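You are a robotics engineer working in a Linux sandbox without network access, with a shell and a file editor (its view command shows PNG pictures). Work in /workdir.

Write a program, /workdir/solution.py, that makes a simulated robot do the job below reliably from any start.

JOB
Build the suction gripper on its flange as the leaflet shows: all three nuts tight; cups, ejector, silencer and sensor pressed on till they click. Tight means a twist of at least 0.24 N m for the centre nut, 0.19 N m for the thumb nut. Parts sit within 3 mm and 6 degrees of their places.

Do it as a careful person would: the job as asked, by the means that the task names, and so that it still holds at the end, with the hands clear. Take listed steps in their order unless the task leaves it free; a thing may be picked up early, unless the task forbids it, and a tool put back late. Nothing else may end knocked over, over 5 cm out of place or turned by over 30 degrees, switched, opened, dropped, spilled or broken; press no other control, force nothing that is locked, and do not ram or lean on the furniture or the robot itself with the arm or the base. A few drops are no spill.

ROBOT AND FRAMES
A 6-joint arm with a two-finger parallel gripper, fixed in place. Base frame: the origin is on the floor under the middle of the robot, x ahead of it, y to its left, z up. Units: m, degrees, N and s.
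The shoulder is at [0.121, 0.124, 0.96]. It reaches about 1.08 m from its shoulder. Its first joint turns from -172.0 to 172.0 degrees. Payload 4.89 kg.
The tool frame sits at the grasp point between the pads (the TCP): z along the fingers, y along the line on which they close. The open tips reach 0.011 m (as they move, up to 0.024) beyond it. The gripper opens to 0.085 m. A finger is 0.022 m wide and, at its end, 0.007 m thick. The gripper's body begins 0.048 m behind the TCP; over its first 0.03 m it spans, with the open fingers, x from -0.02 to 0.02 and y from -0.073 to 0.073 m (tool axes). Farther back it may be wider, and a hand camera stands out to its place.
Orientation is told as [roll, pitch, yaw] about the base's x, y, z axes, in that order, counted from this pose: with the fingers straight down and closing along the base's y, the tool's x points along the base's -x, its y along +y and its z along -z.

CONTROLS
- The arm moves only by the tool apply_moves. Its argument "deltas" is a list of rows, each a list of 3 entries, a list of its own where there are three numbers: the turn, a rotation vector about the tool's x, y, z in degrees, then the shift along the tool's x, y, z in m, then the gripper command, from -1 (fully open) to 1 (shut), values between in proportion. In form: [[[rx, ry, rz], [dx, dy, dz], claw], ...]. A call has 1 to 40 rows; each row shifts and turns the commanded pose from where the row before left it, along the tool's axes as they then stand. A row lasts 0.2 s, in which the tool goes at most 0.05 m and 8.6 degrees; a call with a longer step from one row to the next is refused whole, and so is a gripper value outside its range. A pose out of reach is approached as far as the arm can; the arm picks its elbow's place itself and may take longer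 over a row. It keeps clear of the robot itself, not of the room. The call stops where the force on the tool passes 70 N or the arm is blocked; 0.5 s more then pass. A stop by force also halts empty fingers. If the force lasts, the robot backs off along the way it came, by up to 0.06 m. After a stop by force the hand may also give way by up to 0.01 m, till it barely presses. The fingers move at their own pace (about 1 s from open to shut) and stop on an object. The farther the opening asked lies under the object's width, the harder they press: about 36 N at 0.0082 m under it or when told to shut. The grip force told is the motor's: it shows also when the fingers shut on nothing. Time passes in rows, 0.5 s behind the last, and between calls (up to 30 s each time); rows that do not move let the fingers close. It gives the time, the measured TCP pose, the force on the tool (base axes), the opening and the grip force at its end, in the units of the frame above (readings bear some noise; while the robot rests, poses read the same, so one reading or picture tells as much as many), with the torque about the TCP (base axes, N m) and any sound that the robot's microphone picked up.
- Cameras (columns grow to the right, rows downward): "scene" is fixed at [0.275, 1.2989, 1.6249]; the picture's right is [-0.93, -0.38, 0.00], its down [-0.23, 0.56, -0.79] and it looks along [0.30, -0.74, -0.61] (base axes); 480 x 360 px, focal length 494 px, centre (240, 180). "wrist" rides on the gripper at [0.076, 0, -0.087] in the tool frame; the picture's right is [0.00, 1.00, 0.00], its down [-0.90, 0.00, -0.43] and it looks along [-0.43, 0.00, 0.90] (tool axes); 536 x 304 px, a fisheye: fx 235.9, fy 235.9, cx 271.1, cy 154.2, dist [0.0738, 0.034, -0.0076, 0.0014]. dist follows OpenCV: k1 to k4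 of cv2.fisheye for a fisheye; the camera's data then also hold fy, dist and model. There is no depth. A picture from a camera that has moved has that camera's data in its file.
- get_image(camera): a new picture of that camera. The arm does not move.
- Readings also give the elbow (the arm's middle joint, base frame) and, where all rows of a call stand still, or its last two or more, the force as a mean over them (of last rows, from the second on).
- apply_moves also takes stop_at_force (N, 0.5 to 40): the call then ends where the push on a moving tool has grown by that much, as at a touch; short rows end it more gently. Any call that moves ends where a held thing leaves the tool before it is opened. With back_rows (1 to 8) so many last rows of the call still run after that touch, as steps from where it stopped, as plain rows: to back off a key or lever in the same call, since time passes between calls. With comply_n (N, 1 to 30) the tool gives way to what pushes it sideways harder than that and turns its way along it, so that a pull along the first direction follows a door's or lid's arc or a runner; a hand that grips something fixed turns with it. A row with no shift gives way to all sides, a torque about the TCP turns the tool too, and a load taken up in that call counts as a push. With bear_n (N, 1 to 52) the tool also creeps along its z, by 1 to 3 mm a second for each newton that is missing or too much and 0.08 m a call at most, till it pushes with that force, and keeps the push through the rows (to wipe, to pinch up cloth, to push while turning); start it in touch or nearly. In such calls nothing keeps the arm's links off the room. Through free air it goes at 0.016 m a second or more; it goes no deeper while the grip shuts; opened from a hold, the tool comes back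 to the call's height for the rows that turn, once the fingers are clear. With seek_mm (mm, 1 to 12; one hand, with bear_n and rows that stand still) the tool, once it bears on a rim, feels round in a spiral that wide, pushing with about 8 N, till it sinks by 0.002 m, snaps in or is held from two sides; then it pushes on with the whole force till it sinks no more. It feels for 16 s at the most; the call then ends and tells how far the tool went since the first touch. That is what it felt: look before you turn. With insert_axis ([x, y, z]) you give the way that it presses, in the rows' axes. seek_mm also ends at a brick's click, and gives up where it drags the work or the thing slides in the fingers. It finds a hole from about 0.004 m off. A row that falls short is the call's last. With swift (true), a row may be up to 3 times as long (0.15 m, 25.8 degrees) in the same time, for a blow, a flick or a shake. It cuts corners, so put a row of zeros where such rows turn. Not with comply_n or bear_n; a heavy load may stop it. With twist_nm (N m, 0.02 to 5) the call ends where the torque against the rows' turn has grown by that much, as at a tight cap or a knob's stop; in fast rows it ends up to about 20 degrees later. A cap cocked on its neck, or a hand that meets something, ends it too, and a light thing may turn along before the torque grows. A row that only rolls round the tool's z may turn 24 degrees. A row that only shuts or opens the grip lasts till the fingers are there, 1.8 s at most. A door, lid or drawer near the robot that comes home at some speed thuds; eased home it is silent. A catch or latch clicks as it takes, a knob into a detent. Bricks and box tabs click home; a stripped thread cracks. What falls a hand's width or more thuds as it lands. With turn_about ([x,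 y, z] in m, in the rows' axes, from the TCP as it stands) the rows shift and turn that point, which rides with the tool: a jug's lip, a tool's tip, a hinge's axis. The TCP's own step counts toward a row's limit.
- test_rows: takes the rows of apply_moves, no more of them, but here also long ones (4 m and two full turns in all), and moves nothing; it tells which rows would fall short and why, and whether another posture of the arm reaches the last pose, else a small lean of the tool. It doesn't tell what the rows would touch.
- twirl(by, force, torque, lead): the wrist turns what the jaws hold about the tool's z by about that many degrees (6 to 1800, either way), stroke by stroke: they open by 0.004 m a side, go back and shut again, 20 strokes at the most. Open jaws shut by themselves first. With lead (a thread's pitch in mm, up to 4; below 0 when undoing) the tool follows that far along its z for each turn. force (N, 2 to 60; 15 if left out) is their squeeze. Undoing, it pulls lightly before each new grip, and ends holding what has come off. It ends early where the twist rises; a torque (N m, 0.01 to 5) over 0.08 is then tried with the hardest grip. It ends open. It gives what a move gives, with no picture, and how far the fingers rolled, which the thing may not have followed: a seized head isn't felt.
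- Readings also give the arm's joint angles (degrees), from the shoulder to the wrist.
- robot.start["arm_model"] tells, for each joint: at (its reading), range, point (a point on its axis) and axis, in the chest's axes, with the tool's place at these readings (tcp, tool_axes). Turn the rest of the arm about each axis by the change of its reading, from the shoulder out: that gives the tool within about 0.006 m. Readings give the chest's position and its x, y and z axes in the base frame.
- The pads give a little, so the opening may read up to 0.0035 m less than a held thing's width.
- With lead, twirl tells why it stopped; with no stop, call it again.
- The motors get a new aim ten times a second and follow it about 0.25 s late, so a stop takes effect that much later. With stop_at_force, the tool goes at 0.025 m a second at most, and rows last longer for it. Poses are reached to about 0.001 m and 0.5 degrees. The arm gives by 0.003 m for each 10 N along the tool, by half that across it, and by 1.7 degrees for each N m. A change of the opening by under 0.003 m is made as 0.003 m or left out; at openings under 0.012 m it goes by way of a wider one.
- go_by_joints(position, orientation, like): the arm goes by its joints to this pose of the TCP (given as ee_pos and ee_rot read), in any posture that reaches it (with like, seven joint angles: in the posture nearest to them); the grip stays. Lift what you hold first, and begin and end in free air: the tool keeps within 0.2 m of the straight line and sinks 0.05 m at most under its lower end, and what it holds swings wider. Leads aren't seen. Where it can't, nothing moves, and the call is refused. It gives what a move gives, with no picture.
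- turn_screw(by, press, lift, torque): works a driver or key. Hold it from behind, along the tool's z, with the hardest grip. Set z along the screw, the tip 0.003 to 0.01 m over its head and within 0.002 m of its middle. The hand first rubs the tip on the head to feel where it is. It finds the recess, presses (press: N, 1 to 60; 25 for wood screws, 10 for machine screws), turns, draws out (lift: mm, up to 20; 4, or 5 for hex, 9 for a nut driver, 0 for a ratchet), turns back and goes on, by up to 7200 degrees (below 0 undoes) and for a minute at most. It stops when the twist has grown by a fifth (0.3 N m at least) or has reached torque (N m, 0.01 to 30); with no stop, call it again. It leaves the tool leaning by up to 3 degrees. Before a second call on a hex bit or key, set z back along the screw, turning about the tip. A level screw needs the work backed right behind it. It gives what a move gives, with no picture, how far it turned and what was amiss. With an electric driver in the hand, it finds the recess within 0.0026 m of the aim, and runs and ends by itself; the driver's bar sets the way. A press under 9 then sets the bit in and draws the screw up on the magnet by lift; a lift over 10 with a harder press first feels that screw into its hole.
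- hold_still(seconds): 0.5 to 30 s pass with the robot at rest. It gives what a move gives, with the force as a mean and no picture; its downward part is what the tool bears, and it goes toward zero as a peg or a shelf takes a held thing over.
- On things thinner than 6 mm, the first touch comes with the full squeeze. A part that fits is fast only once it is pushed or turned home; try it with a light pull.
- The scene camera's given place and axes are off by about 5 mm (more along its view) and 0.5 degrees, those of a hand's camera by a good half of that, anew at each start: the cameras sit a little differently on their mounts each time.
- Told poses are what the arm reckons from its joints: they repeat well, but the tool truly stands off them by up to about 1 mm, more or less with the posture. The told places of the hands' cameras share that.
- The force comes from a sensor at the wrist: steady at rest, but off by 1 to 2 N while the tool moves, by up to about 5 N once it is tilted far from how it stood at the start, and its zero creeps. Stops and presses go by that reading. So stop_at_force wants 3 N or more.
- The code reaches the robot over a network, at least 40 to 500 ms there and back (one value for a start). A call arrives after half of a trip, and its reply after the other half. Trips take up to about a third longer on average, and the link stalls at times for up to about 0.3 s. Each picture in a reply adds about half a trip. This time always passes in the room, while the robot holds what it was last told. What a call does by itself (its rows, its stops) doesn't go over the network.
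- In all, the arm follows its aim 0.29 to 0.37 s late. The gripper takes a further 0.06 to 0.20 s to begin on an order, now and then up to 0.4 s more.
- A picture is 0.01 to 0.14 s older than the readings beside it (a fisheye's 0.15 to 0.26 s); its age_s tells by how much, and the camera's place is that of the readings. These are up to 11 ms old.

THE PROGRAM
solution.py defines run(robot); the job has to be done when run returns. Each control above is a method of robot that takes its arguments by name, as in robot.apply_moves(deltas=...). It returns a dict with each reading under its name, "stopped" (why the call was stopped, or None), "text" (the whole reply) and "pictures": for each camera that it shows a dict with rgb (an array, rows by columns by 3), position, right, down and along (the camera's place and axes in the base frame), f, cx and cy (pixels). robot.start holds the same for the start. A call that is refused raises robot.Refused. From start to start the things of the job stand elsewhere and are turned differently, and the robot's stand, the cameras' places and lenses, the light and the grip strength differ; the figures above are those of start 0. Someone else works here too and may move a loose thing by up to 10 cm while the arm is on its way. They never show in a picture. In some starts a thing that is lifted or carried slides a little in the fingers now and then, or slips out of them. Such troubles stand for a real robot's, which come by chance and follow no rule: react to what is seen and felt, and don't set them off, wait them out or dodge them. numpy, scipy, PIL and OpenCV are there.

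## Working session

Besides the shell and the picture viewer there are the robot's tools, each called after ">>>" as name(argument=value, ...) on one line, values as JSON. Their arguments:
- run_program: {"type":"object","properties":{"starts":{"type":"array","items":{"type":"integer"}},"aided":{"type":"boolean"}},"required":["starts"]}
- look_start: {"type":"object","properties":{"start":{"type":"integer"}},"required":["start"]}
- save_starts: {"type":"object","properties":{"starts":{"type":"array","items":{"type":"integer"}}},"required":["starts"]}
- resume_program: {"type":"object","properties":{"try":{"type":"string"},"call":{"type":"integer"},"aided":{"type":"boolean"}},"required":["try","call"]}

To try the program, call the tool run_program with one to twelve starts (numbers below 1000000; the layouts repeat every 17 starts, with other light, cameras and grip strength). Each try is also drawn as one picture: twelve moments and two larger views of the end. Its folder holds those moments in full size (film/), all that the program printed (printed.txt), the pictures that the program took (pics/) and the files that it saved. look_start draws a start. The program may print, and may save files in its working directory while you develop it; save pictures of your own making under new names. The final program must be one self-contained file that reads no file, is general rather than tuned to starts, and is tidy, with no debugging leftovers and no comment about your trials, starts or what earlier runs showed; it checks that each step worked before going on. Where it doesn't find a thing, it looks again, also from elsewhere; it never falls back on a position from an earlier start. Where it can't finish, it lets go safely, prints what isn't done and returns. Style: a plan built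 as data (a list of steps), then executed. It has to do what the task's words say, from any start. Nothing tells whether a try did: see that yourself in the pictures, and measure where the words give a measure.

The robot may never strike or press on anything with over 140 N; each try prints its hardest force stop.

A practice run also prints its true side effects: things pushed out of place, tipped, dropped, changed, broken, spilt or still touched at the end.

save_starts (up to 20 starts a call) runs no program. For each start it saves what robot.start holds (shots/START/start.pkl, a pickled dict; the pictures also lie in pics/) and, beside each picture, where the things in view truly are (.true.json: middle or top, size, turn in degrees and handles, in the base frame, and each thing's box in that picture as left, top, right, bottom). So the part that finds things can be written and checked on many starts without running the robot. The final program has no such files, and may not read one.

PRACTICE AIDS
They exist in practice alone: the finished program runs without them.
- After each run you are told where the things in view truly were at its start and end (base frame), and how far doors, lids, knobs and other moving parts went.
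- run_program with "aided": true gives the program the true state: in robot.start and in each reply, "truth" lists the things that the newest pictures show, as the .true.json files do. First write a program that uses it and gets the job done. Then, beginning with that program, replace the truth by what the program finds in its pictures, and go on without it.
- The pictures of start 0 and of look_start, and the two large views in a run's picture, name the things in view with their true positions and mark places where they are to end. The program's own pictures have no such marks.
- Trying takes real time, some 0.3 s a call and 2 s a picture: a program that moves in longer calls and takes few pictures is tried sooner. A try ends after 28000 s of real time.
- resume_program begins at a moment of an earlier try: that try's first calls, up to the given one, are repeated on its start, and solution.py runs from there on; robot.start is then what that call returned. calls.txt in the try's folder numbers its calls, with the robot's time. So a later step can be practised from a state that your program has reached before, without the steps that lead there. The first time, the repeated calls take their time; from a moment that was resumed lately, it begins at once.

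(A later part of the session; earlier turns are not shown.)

View /workdir/tmp/a.png

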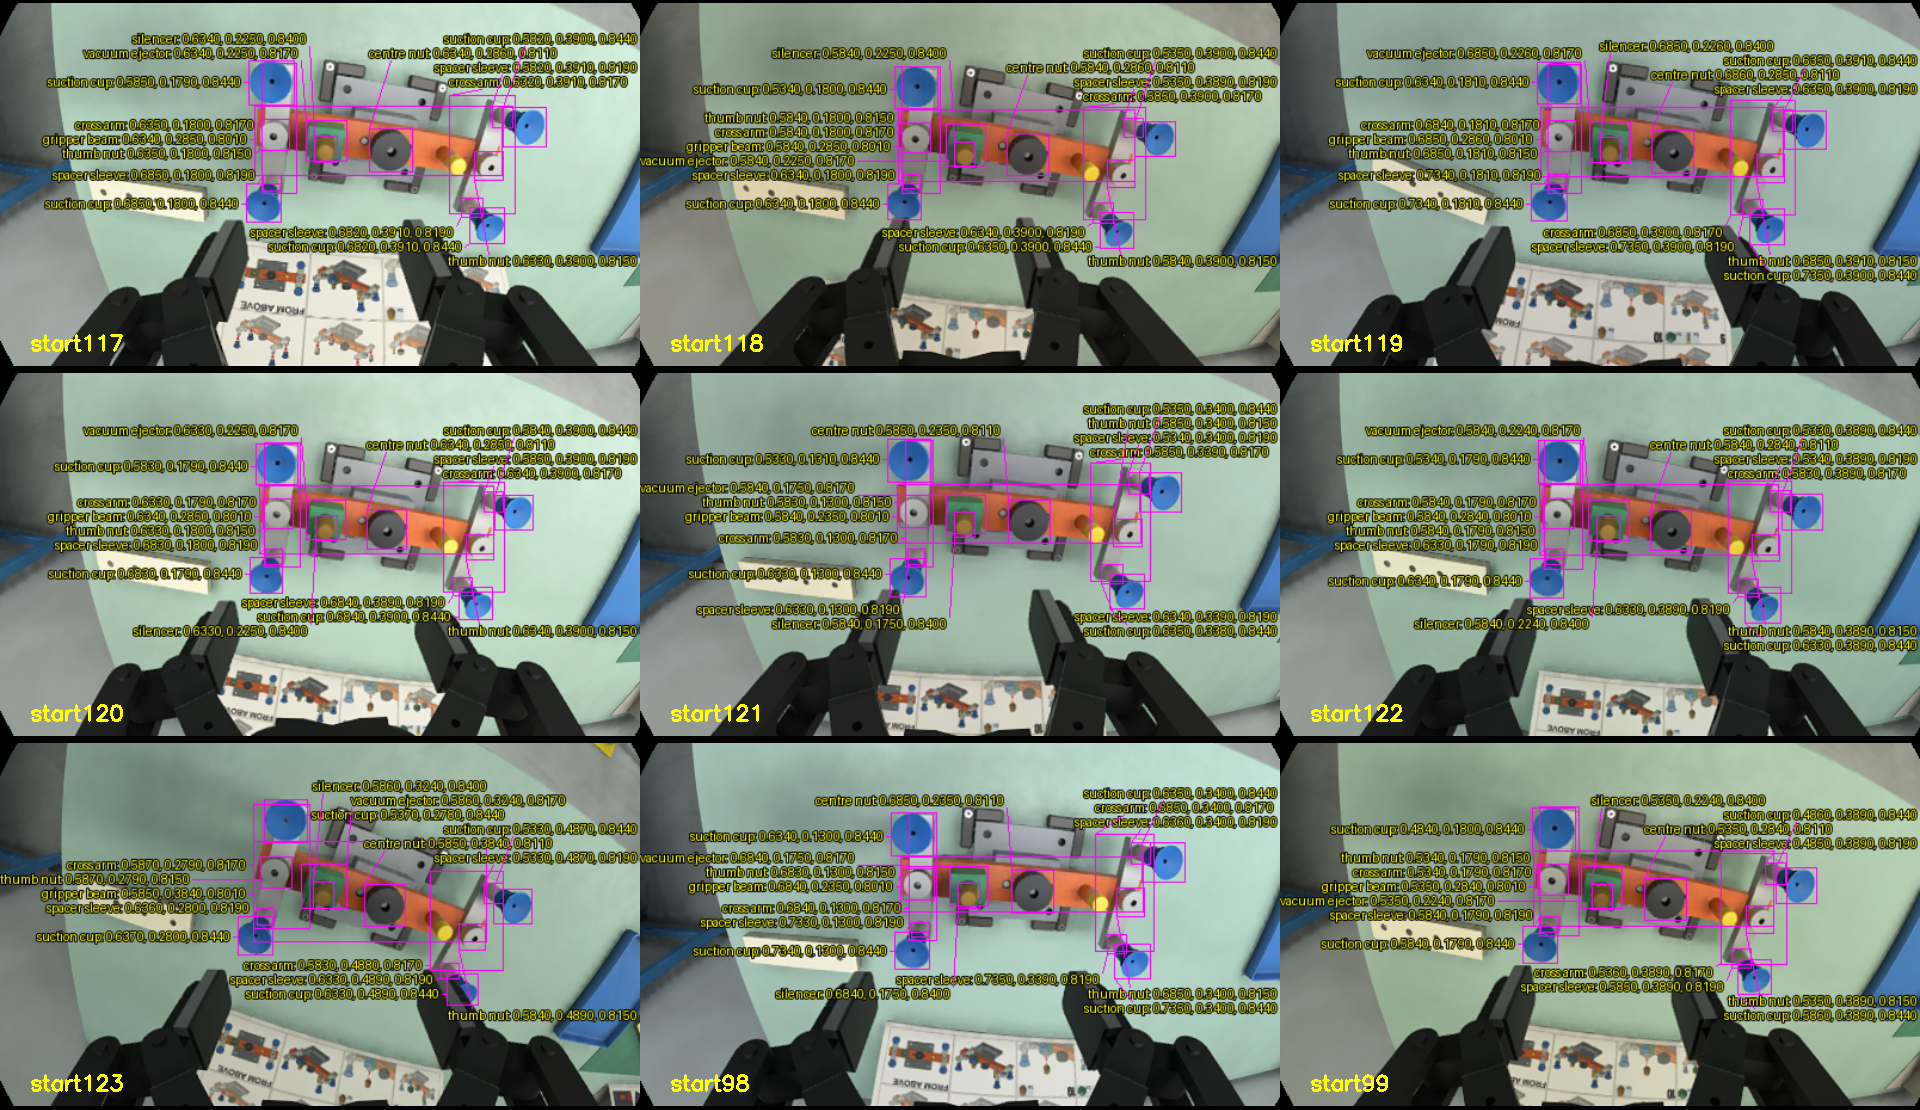

